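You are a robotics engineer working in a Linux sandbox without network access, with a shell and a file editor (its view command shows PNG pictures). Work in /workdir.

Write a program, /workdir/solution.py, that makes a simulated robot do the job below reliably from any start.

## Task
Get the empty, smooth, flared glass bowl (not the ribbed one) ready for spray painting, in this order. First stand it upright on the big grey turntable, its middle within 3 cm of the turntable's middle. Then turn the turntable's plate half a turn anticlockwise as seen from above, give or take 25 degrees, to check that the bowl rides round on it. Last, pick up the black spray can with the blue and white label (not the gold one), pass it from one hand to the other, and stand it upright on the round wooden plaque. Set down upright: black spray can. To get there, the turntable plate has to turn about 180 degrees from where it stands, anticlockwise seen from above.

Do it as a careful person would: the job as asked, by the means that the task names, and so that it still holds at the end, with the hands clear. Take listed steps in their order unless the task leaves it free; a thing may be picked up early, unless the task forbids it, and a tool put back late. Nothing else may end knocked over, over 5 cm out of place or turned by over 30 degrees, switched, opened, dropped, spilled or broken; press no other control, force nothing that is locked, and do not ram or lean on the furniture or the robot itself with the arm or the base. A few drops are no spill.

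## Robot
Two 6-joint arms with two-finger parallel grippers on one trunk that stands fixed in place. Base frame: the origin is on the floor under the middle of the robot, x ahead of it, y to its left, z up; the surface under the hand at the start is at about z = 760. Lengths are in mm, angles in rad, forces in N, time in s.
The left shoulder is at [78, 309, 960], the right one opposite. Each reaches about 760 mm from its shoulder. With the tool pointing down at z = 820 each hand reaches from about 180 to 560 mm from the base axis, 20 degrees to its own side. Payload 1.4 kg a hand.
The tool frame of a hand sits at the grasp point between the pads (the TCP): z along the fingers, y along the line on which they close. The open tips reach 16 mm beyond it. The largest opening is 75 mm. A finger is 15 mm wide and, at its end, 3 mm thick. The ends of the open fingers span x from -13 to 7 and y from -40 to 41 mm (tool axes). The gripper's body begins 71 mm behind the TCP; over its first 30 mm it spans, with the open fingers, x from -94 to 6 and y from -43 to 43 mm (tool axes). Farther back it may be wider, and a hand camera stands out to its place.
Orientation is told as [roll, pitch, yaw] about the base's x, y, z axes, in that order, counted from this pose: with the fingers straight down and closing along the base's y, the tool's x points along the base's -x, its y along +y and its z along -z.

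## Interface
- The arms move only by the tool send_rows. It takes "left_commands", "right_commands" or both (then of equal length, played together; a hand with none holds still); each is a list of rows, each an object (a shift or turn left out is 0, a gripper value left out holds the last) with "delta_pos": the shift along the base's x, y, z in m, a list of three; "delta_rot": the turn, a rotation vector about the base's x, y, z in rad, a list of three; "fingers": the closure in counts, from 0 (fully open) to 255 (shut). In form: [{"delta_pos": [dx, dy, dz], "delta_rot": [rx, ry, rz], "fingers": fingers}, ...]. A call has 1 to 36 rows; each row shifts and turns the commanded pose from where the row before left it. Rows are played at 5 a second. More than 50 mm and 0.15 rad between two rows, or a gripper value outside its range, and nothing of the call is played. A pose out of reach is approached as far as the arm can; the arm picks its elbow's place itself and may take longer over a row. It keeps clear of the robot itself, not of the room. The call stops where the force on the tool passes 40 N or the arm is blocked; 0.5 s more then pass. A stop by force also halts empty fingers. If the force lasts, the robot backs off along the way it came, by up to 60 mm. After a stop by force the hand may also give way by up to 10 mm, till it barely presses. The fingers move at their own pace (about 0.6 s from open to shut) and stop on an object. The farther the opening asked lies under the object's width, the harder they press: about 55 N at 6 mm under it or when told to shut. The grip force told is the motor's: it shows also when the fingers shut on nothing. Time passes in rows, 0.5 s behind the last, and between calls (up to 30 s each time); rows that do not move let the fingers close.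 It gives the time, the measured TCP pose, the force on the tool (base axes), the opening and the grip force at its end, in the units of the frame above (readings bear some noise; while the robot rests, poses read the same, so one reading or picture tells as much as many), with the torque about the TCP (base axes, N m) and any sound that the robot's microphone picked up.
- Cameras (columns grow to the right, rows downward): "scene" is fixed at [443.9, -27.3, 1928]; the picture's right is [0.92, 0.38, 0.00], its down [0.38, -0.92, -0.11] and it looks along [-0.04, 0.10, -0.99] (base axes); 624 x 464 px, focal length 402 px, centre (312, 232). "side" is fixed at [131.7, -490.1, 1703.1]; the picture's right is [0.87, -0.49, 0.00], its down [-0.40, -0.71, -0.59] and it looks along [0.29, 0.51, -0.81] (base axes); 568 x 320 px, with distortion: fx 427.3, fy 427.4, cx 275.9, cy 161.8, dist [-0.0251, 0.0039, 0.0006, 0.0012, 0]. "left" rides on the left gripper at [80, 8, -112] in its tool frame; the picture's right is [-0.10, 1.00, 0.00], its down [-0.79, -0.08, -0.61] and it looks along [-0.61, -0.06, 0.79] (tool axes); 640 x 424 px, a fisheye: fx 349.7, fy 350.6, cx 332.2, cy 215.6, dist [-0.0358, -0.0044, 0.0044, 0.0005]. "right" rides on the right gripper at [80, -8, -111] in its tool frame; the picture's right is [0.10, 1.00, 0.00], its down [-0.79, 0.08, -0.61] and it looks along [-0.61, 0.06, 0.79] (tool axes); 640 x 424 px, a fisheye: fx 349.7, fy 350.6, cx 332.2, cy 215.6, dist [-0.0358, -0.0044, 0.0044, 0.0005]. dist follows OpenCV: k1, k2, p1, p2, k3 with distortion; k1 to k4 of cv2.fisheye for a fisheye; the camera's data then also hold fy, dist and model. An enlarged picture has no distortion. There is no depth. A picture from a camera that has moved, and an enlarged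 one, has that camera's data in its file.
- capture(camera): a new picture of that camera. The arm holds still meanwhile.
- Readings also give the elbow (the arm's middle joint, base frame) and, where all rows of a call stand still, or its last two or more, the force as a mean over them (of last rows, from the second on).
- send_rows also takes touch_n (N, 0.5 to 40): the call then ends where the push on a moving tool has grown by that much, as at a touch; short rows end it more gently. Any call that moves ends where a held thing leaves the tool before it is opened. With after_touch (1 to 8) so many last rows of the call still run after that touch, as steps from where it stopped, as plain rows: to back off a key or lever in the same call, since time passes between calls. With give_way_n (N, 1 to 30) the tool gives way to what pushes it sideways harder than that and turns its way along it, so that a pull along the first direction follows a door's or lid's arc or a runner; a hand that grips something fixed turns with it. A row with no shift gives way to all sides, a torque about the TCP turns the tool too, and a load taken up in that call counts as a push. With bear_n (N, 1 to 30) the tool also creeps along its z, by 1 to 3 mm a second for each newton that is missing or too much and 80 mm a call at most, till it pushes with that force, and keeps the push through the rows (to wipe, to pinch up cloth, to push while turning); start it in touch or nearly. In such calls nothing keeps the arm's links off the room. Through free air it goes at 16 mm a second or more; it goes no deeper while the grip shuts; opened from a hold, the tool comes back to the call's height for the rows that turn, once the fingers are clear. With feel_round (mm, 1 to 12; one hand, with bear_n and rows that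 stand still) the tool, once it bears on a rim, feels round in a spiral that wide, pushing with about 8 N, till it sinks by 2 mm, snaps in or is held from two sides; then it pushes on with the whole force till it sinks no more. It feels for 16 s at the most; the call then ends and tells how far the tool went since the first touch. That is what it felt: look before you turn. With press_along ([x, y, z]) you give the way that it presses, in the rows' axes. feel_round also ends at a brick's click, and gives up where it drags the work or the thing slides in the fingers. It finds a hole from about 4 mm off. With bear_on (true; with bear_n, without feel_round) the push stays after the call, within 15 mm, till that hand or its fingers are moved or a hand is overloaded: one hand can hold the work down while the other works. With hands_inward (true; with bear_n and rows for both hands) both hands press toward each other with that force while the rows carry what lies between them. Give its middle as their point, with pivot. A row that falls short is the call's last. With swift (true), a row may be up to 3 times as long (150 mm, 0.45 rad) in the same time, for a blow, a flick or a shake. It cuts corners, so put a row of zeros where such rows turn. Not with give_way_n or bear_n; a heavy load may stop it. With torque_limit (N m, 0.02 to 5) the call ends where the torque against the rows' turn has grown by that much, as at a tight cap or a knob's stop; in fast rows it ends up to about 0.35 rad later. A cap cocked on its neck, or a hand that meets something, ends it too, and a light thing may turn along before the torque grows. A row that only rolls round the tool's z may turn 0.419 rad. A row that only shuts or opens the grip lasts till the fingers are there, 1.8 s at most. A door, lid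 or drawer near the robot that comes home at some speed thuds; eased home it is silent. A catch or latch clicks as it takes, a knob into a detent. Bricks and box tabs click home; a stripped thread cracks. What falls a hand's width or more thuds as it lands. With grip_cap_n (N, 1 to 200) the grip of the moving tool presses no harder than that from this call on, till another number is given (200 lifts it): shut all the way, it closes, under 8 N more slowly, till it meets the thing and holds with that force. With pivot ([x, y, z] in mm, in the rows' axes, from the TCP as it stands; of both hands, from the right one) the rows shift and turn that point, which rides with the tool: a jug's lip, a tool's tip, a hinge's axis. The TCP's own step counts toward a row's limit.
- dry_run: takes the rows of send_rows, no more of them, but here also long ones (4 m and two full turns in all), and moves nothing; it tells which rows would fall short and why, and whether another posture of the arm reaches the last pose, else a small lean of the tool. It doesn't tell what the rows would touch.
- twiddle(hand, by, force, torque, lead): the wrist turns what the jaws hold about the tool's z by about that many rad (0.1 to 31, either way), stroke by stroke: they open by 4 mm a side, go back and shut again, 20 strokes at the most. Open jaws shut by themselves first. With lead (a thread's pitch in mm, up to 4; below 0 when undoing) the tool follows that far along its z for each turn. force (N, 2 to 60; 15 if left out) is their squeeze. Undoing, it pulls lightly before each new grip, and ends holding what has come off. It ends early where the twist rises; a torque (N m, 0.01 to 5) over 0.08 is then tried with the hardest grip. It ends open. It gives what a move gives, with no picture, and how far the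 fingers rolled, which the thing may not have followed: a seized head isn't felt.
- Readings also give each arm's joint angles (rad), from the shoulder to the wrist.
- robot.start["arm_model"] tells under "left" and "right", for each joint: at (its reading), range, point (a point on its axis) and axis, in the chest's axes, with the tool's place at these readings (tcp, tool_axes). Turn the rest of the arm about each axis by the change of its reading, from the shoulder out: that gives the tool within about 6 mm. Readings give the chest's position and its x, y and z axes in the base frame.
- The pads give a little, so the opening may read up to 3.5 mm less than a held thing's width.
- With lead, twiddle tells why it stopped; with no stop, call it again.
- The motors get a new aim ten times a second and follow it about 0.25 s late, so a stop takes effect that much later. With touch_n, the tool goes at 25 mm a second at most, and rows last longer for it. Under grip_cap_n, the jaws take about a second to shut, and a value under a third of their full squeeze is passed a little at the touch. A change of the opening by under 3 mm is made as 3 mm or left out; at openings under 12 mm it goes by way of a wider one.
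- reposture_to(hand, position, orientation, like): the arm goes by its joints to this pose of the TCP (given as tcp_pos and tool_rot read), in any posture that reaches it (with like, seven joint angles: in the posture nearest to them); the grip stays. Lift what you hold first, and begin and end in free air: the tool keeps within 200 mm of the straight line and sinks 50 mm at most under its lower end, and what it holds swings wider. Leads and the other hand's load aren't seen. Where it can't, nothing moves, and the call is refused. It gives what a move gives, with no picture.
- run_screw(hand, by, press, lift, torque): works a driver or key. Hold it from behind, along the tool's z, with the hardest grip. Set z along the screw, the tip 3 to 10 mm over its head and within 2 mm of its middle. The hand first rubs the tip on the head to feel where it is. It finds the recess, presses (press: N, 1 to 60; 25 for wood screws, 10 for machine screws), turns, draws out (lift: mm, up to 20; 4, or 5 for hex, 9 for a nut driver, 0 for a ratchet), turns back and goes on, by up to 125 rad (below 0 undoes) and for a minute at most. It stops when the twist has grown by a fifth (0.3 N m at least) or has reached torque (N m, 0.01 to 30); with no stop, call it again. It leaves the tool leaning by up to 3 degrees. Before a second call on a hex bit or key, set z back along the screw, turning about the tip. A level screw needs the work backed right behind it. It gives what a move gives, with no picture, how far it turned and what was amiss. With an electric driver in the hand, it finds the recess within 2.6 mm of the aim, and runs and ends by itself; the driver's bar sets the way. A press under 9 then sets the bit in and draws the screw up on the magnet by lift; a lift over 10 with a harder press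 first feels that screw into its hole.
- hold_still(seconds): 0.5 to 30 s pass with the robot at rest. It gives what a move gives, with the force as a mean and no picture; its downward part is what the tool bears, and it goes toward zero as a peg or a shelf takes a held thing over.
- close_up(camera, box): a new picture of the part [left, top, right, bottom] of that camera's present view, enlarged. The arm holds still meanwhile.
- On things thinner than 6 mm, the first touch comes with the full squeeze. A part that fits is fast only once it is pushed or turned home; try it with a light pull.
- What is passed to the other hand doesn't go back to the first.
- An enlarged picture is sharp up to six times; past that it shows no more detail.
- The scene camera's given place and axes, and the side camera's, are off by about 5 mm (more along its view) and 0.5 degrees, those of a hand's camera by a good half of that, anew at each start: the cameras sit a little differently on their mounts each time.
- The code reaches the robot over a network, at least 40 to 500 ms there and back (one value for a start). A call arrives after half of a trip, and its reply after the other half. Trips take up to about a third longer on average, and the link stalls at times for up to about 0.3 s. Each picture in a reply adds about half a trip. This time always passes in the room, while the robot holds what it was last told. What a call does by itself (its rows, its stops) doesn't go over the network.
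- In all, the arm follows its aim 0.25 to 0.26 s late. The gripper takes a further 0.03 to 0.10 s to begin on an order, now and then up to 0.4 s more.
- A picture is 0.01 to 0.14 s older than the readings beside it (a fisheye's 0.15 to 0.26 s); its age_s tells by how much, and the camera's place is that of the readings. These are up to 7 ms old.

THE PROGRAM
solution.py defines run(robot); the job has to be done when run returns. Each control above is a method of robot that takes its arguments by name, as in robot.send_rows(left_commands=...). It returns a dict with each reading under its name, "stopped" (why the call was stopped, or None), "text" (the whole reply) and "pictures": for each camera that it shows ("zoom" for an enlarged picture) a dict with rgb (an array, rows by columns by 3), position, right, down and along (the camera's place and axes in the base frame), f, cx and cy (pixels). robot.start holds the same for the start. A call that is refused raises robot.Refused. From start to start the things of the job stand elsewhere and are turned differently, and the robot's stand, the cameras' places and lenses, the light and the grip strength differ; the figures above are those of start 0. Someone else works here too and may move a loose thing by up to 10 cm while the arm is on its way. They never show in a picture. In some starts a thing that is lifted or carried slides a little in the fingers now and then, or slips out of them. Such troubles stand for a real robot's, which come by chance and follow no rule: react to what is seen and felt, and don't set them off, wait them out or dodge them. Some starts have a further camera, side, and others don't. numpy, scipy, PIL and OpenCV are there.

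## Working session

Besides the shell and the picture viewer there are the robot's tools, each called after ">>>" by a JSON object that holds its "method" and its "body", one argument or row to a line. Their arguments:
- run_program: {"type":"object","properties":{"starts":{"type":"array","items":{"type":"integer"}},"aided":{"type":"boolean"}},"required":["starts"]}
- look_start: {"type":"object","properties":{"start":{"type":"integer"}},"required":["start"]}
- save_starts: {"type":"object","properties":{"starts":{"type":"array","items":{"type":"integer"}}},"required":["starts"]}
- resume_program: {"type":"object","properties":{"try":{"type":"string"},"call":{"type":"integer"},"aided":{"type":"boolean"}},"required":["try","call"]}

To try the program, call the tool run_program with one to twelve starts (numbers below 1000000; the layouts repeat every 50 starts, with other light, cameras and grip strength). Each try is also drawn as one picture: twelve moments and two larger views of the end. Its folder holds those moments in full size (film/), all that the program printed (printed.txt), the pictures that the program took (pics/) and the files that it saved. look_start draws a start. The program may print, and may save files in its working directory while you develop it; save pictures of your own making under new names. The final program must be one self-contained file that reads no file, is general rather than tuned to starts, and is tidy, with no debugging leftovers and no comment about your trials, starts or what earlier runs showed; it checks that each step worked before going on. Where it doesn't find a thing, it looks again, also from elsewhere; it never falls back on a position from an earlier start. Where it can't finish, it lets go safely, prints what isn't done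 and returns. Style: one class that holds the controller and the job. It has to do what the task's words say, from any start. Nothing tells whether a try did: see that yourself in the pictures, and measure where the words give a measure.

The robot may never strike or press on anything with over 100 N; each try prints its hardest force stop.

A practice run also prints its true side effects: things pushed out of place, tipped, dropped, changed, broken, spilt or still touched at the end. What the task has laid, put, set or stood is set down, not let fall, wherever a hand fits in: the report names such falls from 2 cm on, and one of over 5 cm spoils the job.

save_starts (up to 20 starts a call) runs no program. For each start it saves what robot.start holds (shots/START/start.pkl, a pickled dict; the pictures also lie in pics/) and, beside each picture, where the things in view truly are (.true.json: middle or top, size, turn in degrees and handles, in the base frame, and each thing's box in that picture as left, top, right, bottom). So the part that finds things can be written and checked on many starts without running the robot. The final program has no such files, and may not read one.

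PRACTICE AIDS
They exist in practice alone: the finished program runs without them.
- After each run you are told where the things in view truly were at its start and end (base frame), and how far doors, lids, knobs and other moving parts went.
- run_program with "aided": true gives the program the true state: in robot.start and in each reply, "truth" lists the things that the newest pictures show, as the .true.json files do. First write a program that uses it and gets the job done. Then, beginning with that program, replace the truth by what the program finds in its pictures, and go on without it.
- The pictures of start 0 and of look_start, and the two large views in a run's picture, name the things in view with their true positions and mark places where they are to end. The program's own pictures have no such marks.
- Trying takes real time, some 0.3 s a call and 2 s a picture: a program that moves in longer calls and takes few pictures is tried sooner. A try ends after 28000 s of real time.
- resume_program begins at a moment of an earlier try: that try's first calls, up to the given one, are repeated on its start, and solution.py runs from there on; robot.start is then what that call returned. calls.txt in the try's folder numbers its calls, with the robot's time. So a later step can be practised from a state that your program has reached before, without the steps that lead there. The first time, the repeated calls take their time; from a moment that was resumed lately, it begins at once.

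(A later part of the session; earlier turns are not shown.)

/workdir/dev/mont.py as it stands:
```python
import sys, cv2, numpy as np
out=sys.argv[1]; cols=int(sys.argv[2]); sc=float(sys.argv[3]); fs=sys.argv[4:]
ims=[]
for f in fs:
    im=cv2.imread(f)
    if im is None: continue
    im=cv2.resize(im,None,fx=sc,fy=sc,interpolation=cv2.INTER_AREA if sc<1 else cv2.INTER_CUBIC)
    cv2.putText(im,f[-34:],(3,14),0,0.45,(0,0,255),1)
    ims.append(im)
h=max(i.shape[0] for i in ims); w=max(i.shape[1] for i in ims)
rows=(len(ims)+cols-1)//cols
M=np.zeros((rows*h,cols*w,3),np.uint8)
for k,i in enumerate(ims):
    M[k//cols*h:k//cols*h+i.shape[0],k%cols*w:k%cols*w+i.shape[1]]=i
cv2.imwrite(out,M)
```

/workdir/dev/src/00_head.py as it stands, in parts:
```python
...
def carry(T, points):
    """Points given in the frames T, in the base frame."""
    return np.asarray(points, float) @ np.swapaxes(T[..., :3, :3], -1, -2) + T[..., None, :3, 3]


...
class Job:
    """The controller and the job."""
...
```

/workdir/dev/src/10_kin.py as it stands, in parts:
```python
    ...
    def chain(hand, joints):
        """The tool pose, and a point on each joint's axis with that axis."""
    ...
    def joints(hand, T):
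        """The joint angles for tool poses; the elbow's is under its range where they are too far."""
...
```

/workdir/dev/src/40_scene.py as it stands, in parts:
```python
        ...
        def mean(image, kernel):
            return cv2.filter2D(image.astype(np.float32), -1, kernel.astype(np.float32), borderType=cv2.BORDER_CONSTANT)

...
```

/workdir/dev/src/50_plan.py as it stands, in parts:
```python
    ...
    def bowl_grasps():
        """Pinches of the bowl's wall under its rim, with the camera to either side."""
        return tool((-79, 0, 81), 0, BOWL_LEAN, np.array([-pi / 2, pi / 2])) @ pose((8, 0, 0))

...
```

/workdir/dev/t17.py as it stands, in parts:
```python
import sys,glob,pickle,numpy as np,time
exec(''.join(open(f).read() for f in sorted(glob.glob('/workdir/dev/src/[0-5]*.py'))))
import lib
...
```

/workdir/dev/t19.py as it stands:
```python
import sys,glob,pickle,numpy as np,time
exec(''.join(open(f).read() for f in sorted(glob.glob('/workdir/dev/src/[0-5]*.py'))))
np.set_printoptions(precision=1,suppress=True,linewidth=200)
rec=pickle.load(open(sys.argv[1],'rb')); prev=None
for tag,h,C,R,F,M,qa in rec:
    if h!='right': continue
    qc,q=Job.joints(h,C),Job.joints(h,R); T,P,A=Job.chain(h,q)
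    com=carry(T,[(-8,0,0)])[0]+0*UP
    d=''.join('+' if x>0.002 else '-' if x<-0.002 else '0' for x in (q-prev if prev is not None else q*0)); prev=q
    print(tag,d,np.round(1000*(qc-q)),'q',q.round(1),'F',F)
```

```bash
cd /workdir; tail -1 runs/009_start2/log.txt | cut -c200-900; python3 dev/t19.py runs/009_start2/rec.pkl | sed 's/ q \[.*//' | sed 's/\.//g' | paste - - | cut -c1-170
```

```text
pproached as far as the arm can': "row 1 (row 1: the arm can't take that pose from this posture; short by 0.0 mm and 0.052 rad)"}
free 000000 [ -0 -11   3  -0   5  -1]	free --+-+- [-5  2 -5 -1  4 -3]
free +++-+- [  1  14 -13   3   1  -3]	free 000000 [  2  15 -13   3   1  -3]
free ++-+-+ [  2  12 -16  11  -4   5]	free 000000 [  2  12 -15  10  -4   5]
free --+++- [-11  -4   4  10   8  -6]	free ++---- [  2  15 -15 -11   1  -5]
free ++-+++ [ 2 13 -8  8  2  7]	free ++-+-- [ 3 12 -6  5 -8 -2]
free +--++- [ 5 -4 -4  3 -3 -1]	free --+--- [-3  1 -7 -0 -2 -2]
free ++--+- [  3   6 -11   1   9  -9]	free ++---+ [  5  14 -13  -7 -11   5]
free -+-+++ [-0 10 -8  2  5  8]	free -+0-++ [-5  5 -2 -4  7 12]
free ++++-- [ 4 10 -3 13 -5 -1]	free ++++-- [ 3 12 -9 10  1 -2]
free +-+-+0 [ -0 -13   5  -9  14   4]	free ---+-+ [ -1 -12  -1  -1  -4   6]
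free --+-++ [-3 -6 -2 -2  8 11]	free --+-++ [ -6 -12   8  -9   4   9]
free +++--- [ 0 11 -9  3 -1 -5]	free +++-+- [-0 11 -2  6 11 -2]
free 0+--++ [-0  8 -7 -6 16  4]	free ----++ [-1 -7 -4 -6 -2  9]
free +0+--- [-0  0  6 -5  2  2]	free -+++++ [ -5  11 -13   8   2   7]
free ++++++ [  2  17 -10   8   7   7]	free -+-+0+ [-5  8 -0 -3  2  8]
free -+--++ [-4  5 -1 -2  4  8]	free 00000+ [-3  4 -0 -2  3  5]
free +++-++ [ 4  8  8 -3  1 10]	free +++-0+ [2 8 8 1 0 6]
free 000000 [2 8 8 0 0 6]	free 0++-00 [ 0 12  5 -3  3  4]
free ++--00 [  4  13  -8 -14  -2   9]	free ++---+ [ 6  9 -4 -5 -4 10]
free 00-+00 [ 6  7  2 -9 -6 11]	free 00+-00 [  8  -2   9  -5 -12  10]
free +0+0-0 [  3 -11   1  -0  -3   7]	free 0-+-+0 [ -0 -16 -10   7   4   2]
free ++-000 [ 2 12 -4  2  3  8]	free ++000+ [ 3 12 -2 -1  1  9]
free 000000 [ 3 12 -2 -1  2  9]	free 0000-0 [ 2 13 -3 -3  5  8]
lift 00-+00 [  2  -7 -13  18   5   9]	lift 00-+-+ [  2 -24 -16  10   8   6]
lift 0--+00 [  2 -34 -22  -3   9   6]	lift 0--+00 [  3 -37 -35 -25   9   8]
lift 0--+-0 [  3 -42 -45 -45  14   8]	lift 0--+-0 [  1 -47 -30 -56  17   8]
lift 00-+00 [  2 -50 -22 -61  17   9]	lift 0--+00 [  2 -46 -28 -58  16  10]
lift 0-+-00 [  3 -44 -32 -54  16   9]	load --+--+ [ -4 -43  -8 -76  12  12]
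load 0-+000 [ -3 -41 -10 -75  11  12]	load 00000+ [ -5 -40 -10 -76  13  10]
load -0++++ [ -7 -14 -15 -68  18  12]	load -+-+++ [ -2 -14 -27 -73  17  17]
load --++-- [  1 -34 -15 -72   6  12]	load 0-000+ [  1 -32 -15 -74   8  10]
load 000000 [  1 -32 -16 -74   8  10]	load +-++-- [  4 -29 -16 -66   6   7]
load +--+++ [  0 -28 -32 -75  22  11]	load -+-++- [ -6 -12 -18 -47  64   4]
load 000000 [ -6 -12 -17 -47  64   4]	load 000000 [ -6 -13 -16 -48  64   4]
load +-++0+ [  5 -35  -7 -34  45  16]	load --++-+ [ -6 -34  -6 -40  51  15]
load ++---+ [  0  -7 -32 -64  30  13]	load 000000 [  0  -7 -32 -65  30  13]
load 000000 [ -1  -7 -32 -64  32  14]	load ++--+- [  3 -31 -17 -79  34   6]
load +-+0+- [  1 -47 -14 -76  38   3]	load --+--+ [ -5 -26 -15 -75 -11  20]
load 000000 [ -5 -26 -14 -77 -10  20]	load 00000+ [ -6 -26 -15 -77  -8  18]
load +0---0 [  3 -25 -27 -93 -10  10]	load ++--++ [  0  -7 -28 -83   4  11]
load ++-+-+ [  2 -14 -28 -69 -23  12]	load 000000 [  1 -14 -26 -70 -23  12]
load 000000 [  1 -15 -25 -71 -22  12]	load ++-+0+ [  2 -15 -24 -67 -21  11]
load -+-+-- [ -6 -21 -25 -77 -24   3]	load --+-+- [ -8 -18 -29 -61  43   1]
load 000000 [ -8 -18 -28 -61  43   1]	load 000000 [ -8 -18 -26 -62  42   1]
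load -0-+++ [ -6 -32 -26 -73  37  10]	load --+-++ [ -6 -33 -15 -77  41  11]
load --+++- [ -5 -34 -13 -64  45   5]	load 000000 [ -4 -34 -13 -64  44   6]
load 000000 [ -5 -34 -13 -64  45   5]	load +++--- [ -0  -6 -10 -73  34   3]
load -+-+-- [ -8  -8 -30 -51  29   7]	load ++-+-+ [  0 -14 -37 -52  24   4]
down 00+-00 [ -0 -15 -10 -76  24   4]	down 0++-00 [ -1 -22 -18 -76  24   4]
down 00+-00 [ -0 -17 -15 -76  24   4]	down 0++-00 [ -1 -16 -15 -78  24   4]
down 0++-00 [ -0 -14 -14 -81  24   4]	down 0++-00 [ -1 -12 -19 -76  25   4]
down 0++-00 [ -1 -10 -19 -75  26   3]	down 0++-00 [ -2  -3 -13 -67  26   3]
down 0++-+0 [ -2  -0  -2 -60  24   3]	down 0++-+0 [ -2   4   6 -49  21   2]
down 0++-++ [ -2  13   5 -34  16  -0]	down 0++-+0 [ -2  23  13 -38  10   0]
down 0++-++ [ -2  32  14 -20   6  -3]	down 0++-+0 [-1 40 14 -0 -3 -3]
down 000000 [-2 41 13  1 -2 -4]	bear 00-+0- [-2 40 16 -2 -3 -1]
bear 0-+-00 [-0 43 12  6 -4 -3]	
```

```bash
cd /workdir; cat > dev/t19.py <<'E'
import sys,glob,pickle,numpy as np,time
exec(''.join(open(f).read() for f in sorted(glob.glob('/workdir/dev/src/[0-5]*.py'))))
np.set_printoptions(precision=1,suppress=True,linewidth=200)
rec=pickle.load(open(sys.argv[1],'rb')); prev=None
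seat=inv(Job.bowl_grasps()); rows=[]
D=pickle.load(open(sys.argv[1].replace('rec','dump'),'rb')); seat=D[-2][5]['right'][1]
for tag,h,C,R,F,M,qa in rec:
    if h!='right': continue
    qc,q=Job.joints(h,C),Job.joints(h,R); T,P,A=Job.chain(h,q)
    com=carry(T@seat,[(0,0,40)])[0]
    lever=np.cross(A,com-P)[:,2]/1000
    if prev is not None and tag in('free','load'): rows.append((tag=='load',q-prev,qc-q,lever,F))
    prev=q
L,dq,lag,lev,F=map(np.array,zip(*rows))
for i in range(6):
    k=np.abs(dq[:,i])>0.008
    X=np.c_[np.sign(dq[k,i])*~L[k],np.sign(dq[k,i])*L[k],L[k]*lev[k,i],np.ones(k.sum())]
    b=np.linalg.lstsq(X,lag[k,i]*1000,rcond=1e-3)[0]
    print(i,k.sum(),'band free/load, per m lever, offset',b,'rms',np.std(X@b-lag[k,i]*1000).round(1),'lever',lev[k&L,i].min().round(2),lev[k&L,i].max().round(2))
print(F[L].mean(0),F[~L].mean(0))
E
python3 dev/t19.py runs/009_start2/rec.pkl; python3 dev/mont.py a.png 3 0.8 runs/009_start2/v045.jpg runs/009_start2/v057.jpg runs/009_start2/v068.jpg runs/008_start2/v050.jpg runs/008_start2/v068.jpg runs/009_start29/v045.jpg
```

```text
Traceback (most recent call last):
  File "/workdir/dev/t19.py", line 6, in <module>
    D=pickle.load(open(sys.argv[1].replace('rec','dump'),'rb')); seat=D[-2][5]['right'][1]
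                  ~~~~^^^^^^^^^^^^^^^^^^^^^^^^^^^^^^^^^^^^^^^^
FileNotFoundError: [Errno 2] No such file or directory: 'runs/009_start2/dump.pkl'
```

View /workdir/tmp/a.png

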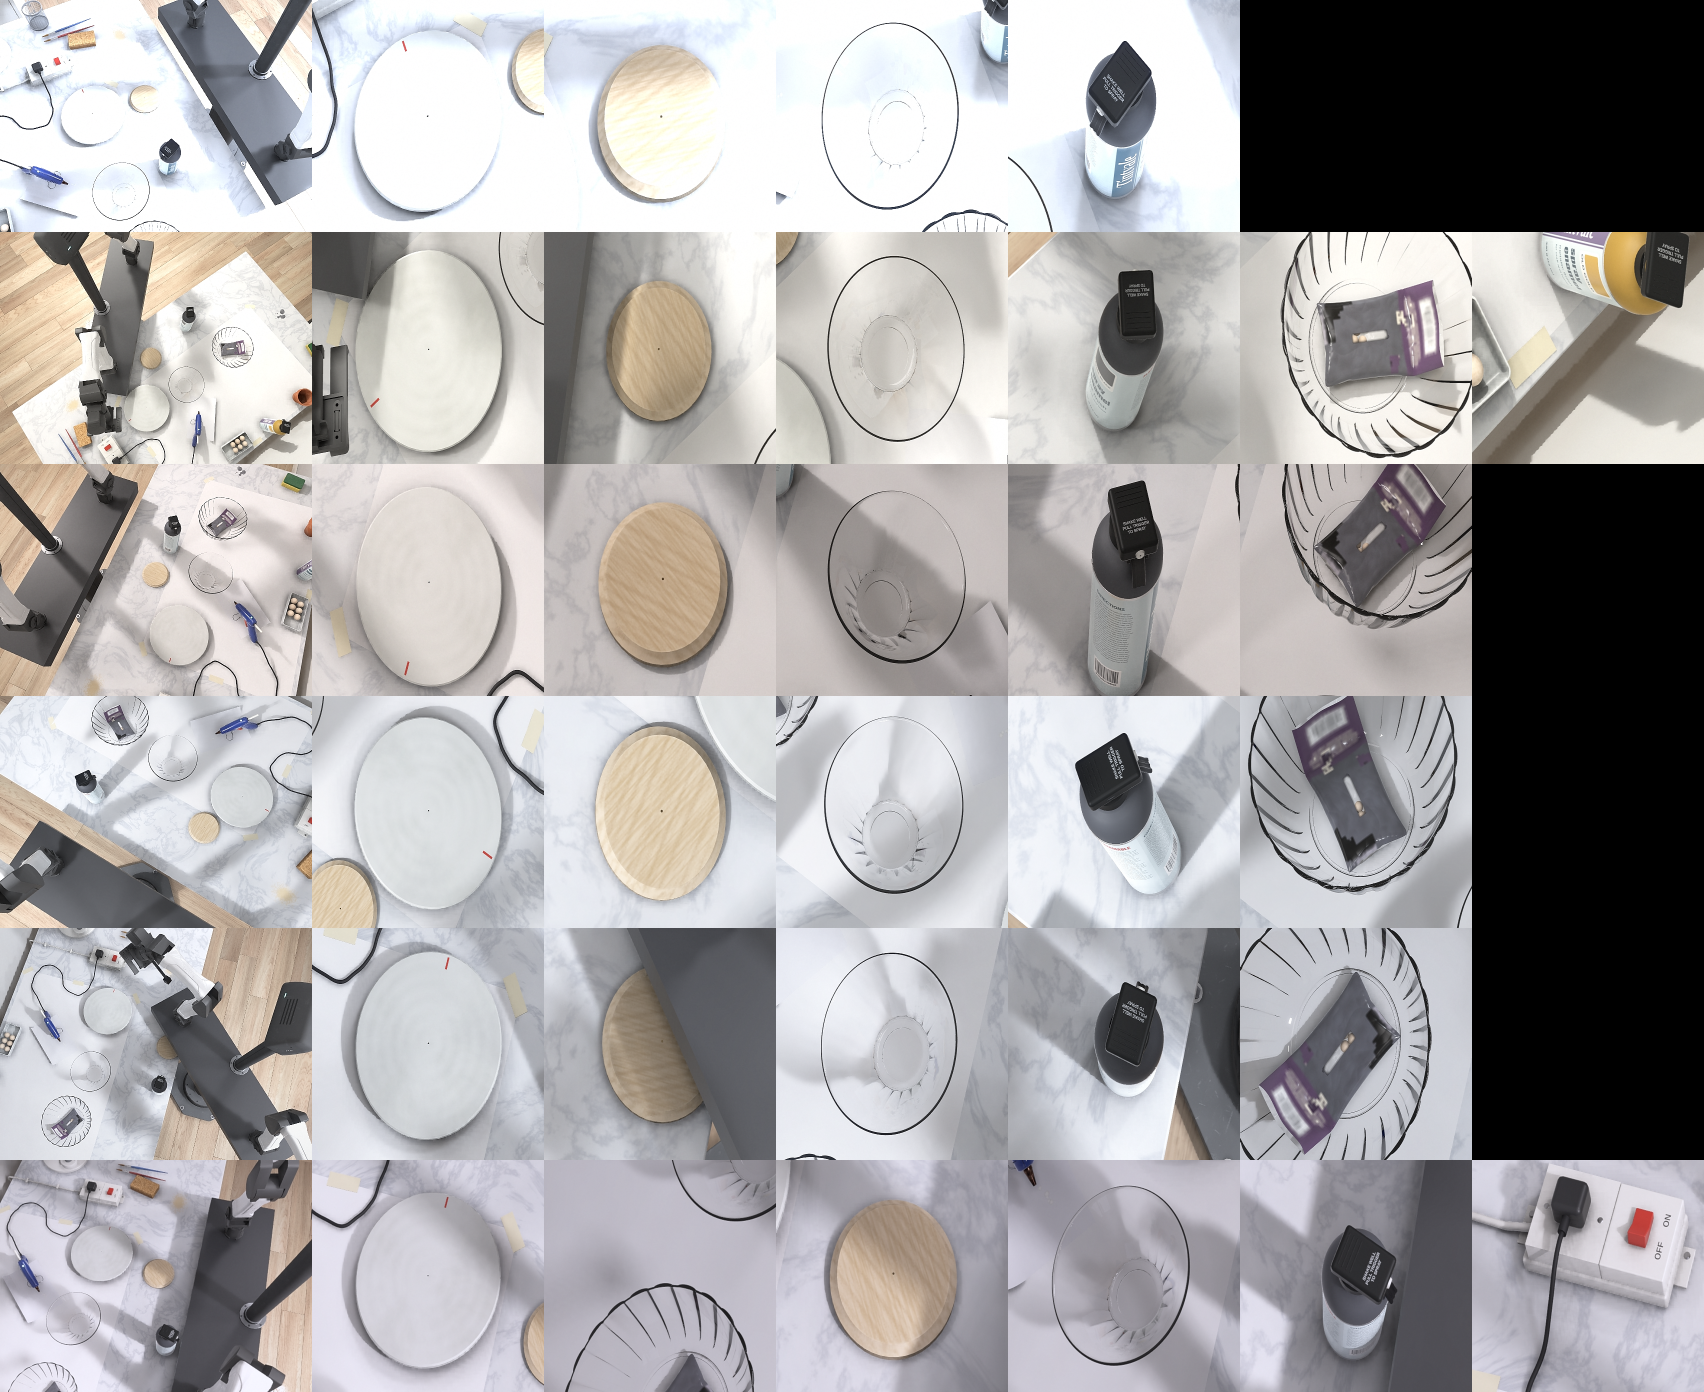

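```bash
cd /workdir; mv a.png tmp/b.png; sed -i "s#^seat=inv.*#rows=[]#; s#^D=pickle.*#seat=pickle.load(open('runs/008_start2/dump.pkl','rb'))[-2][5]['right'][1]#" dev/t19.py; python3 dev/t19.py runs/009_start2/rec.pkl
```

```text
0 46 band free/load, per m lever, offset [ 3.4  3.6  0.  -1.3] rms 2.2 lever 0.0 0.0
1 48 band free/load, per m lever, offset [ 9.3 11.3 49.1  2.2] rms 5.0 lever -0.66 -0.44
2 54 band free/load, per m lever, offset [ 2.9  6.6 38.1 -3.6] rms 5.9 lever -0.47 -0.37
3 50 band free/load, per m lever, offset [  5.    3.  349.2   0.7] rms 5.8 lever -0.22 -0.11
4 46 band free/load, per m lever, offset [  4.5   6.4 367.9   0.5] rms 4.0 lever -0.04 0.15
5 48 band free/load, per m lever, offset [  5.3   4.4 307.5   2.5] rms 3.0 lever 0.02 0.02
[-0.5 -0.4 -4.4] [-1.4 -0.9  0.2]
```

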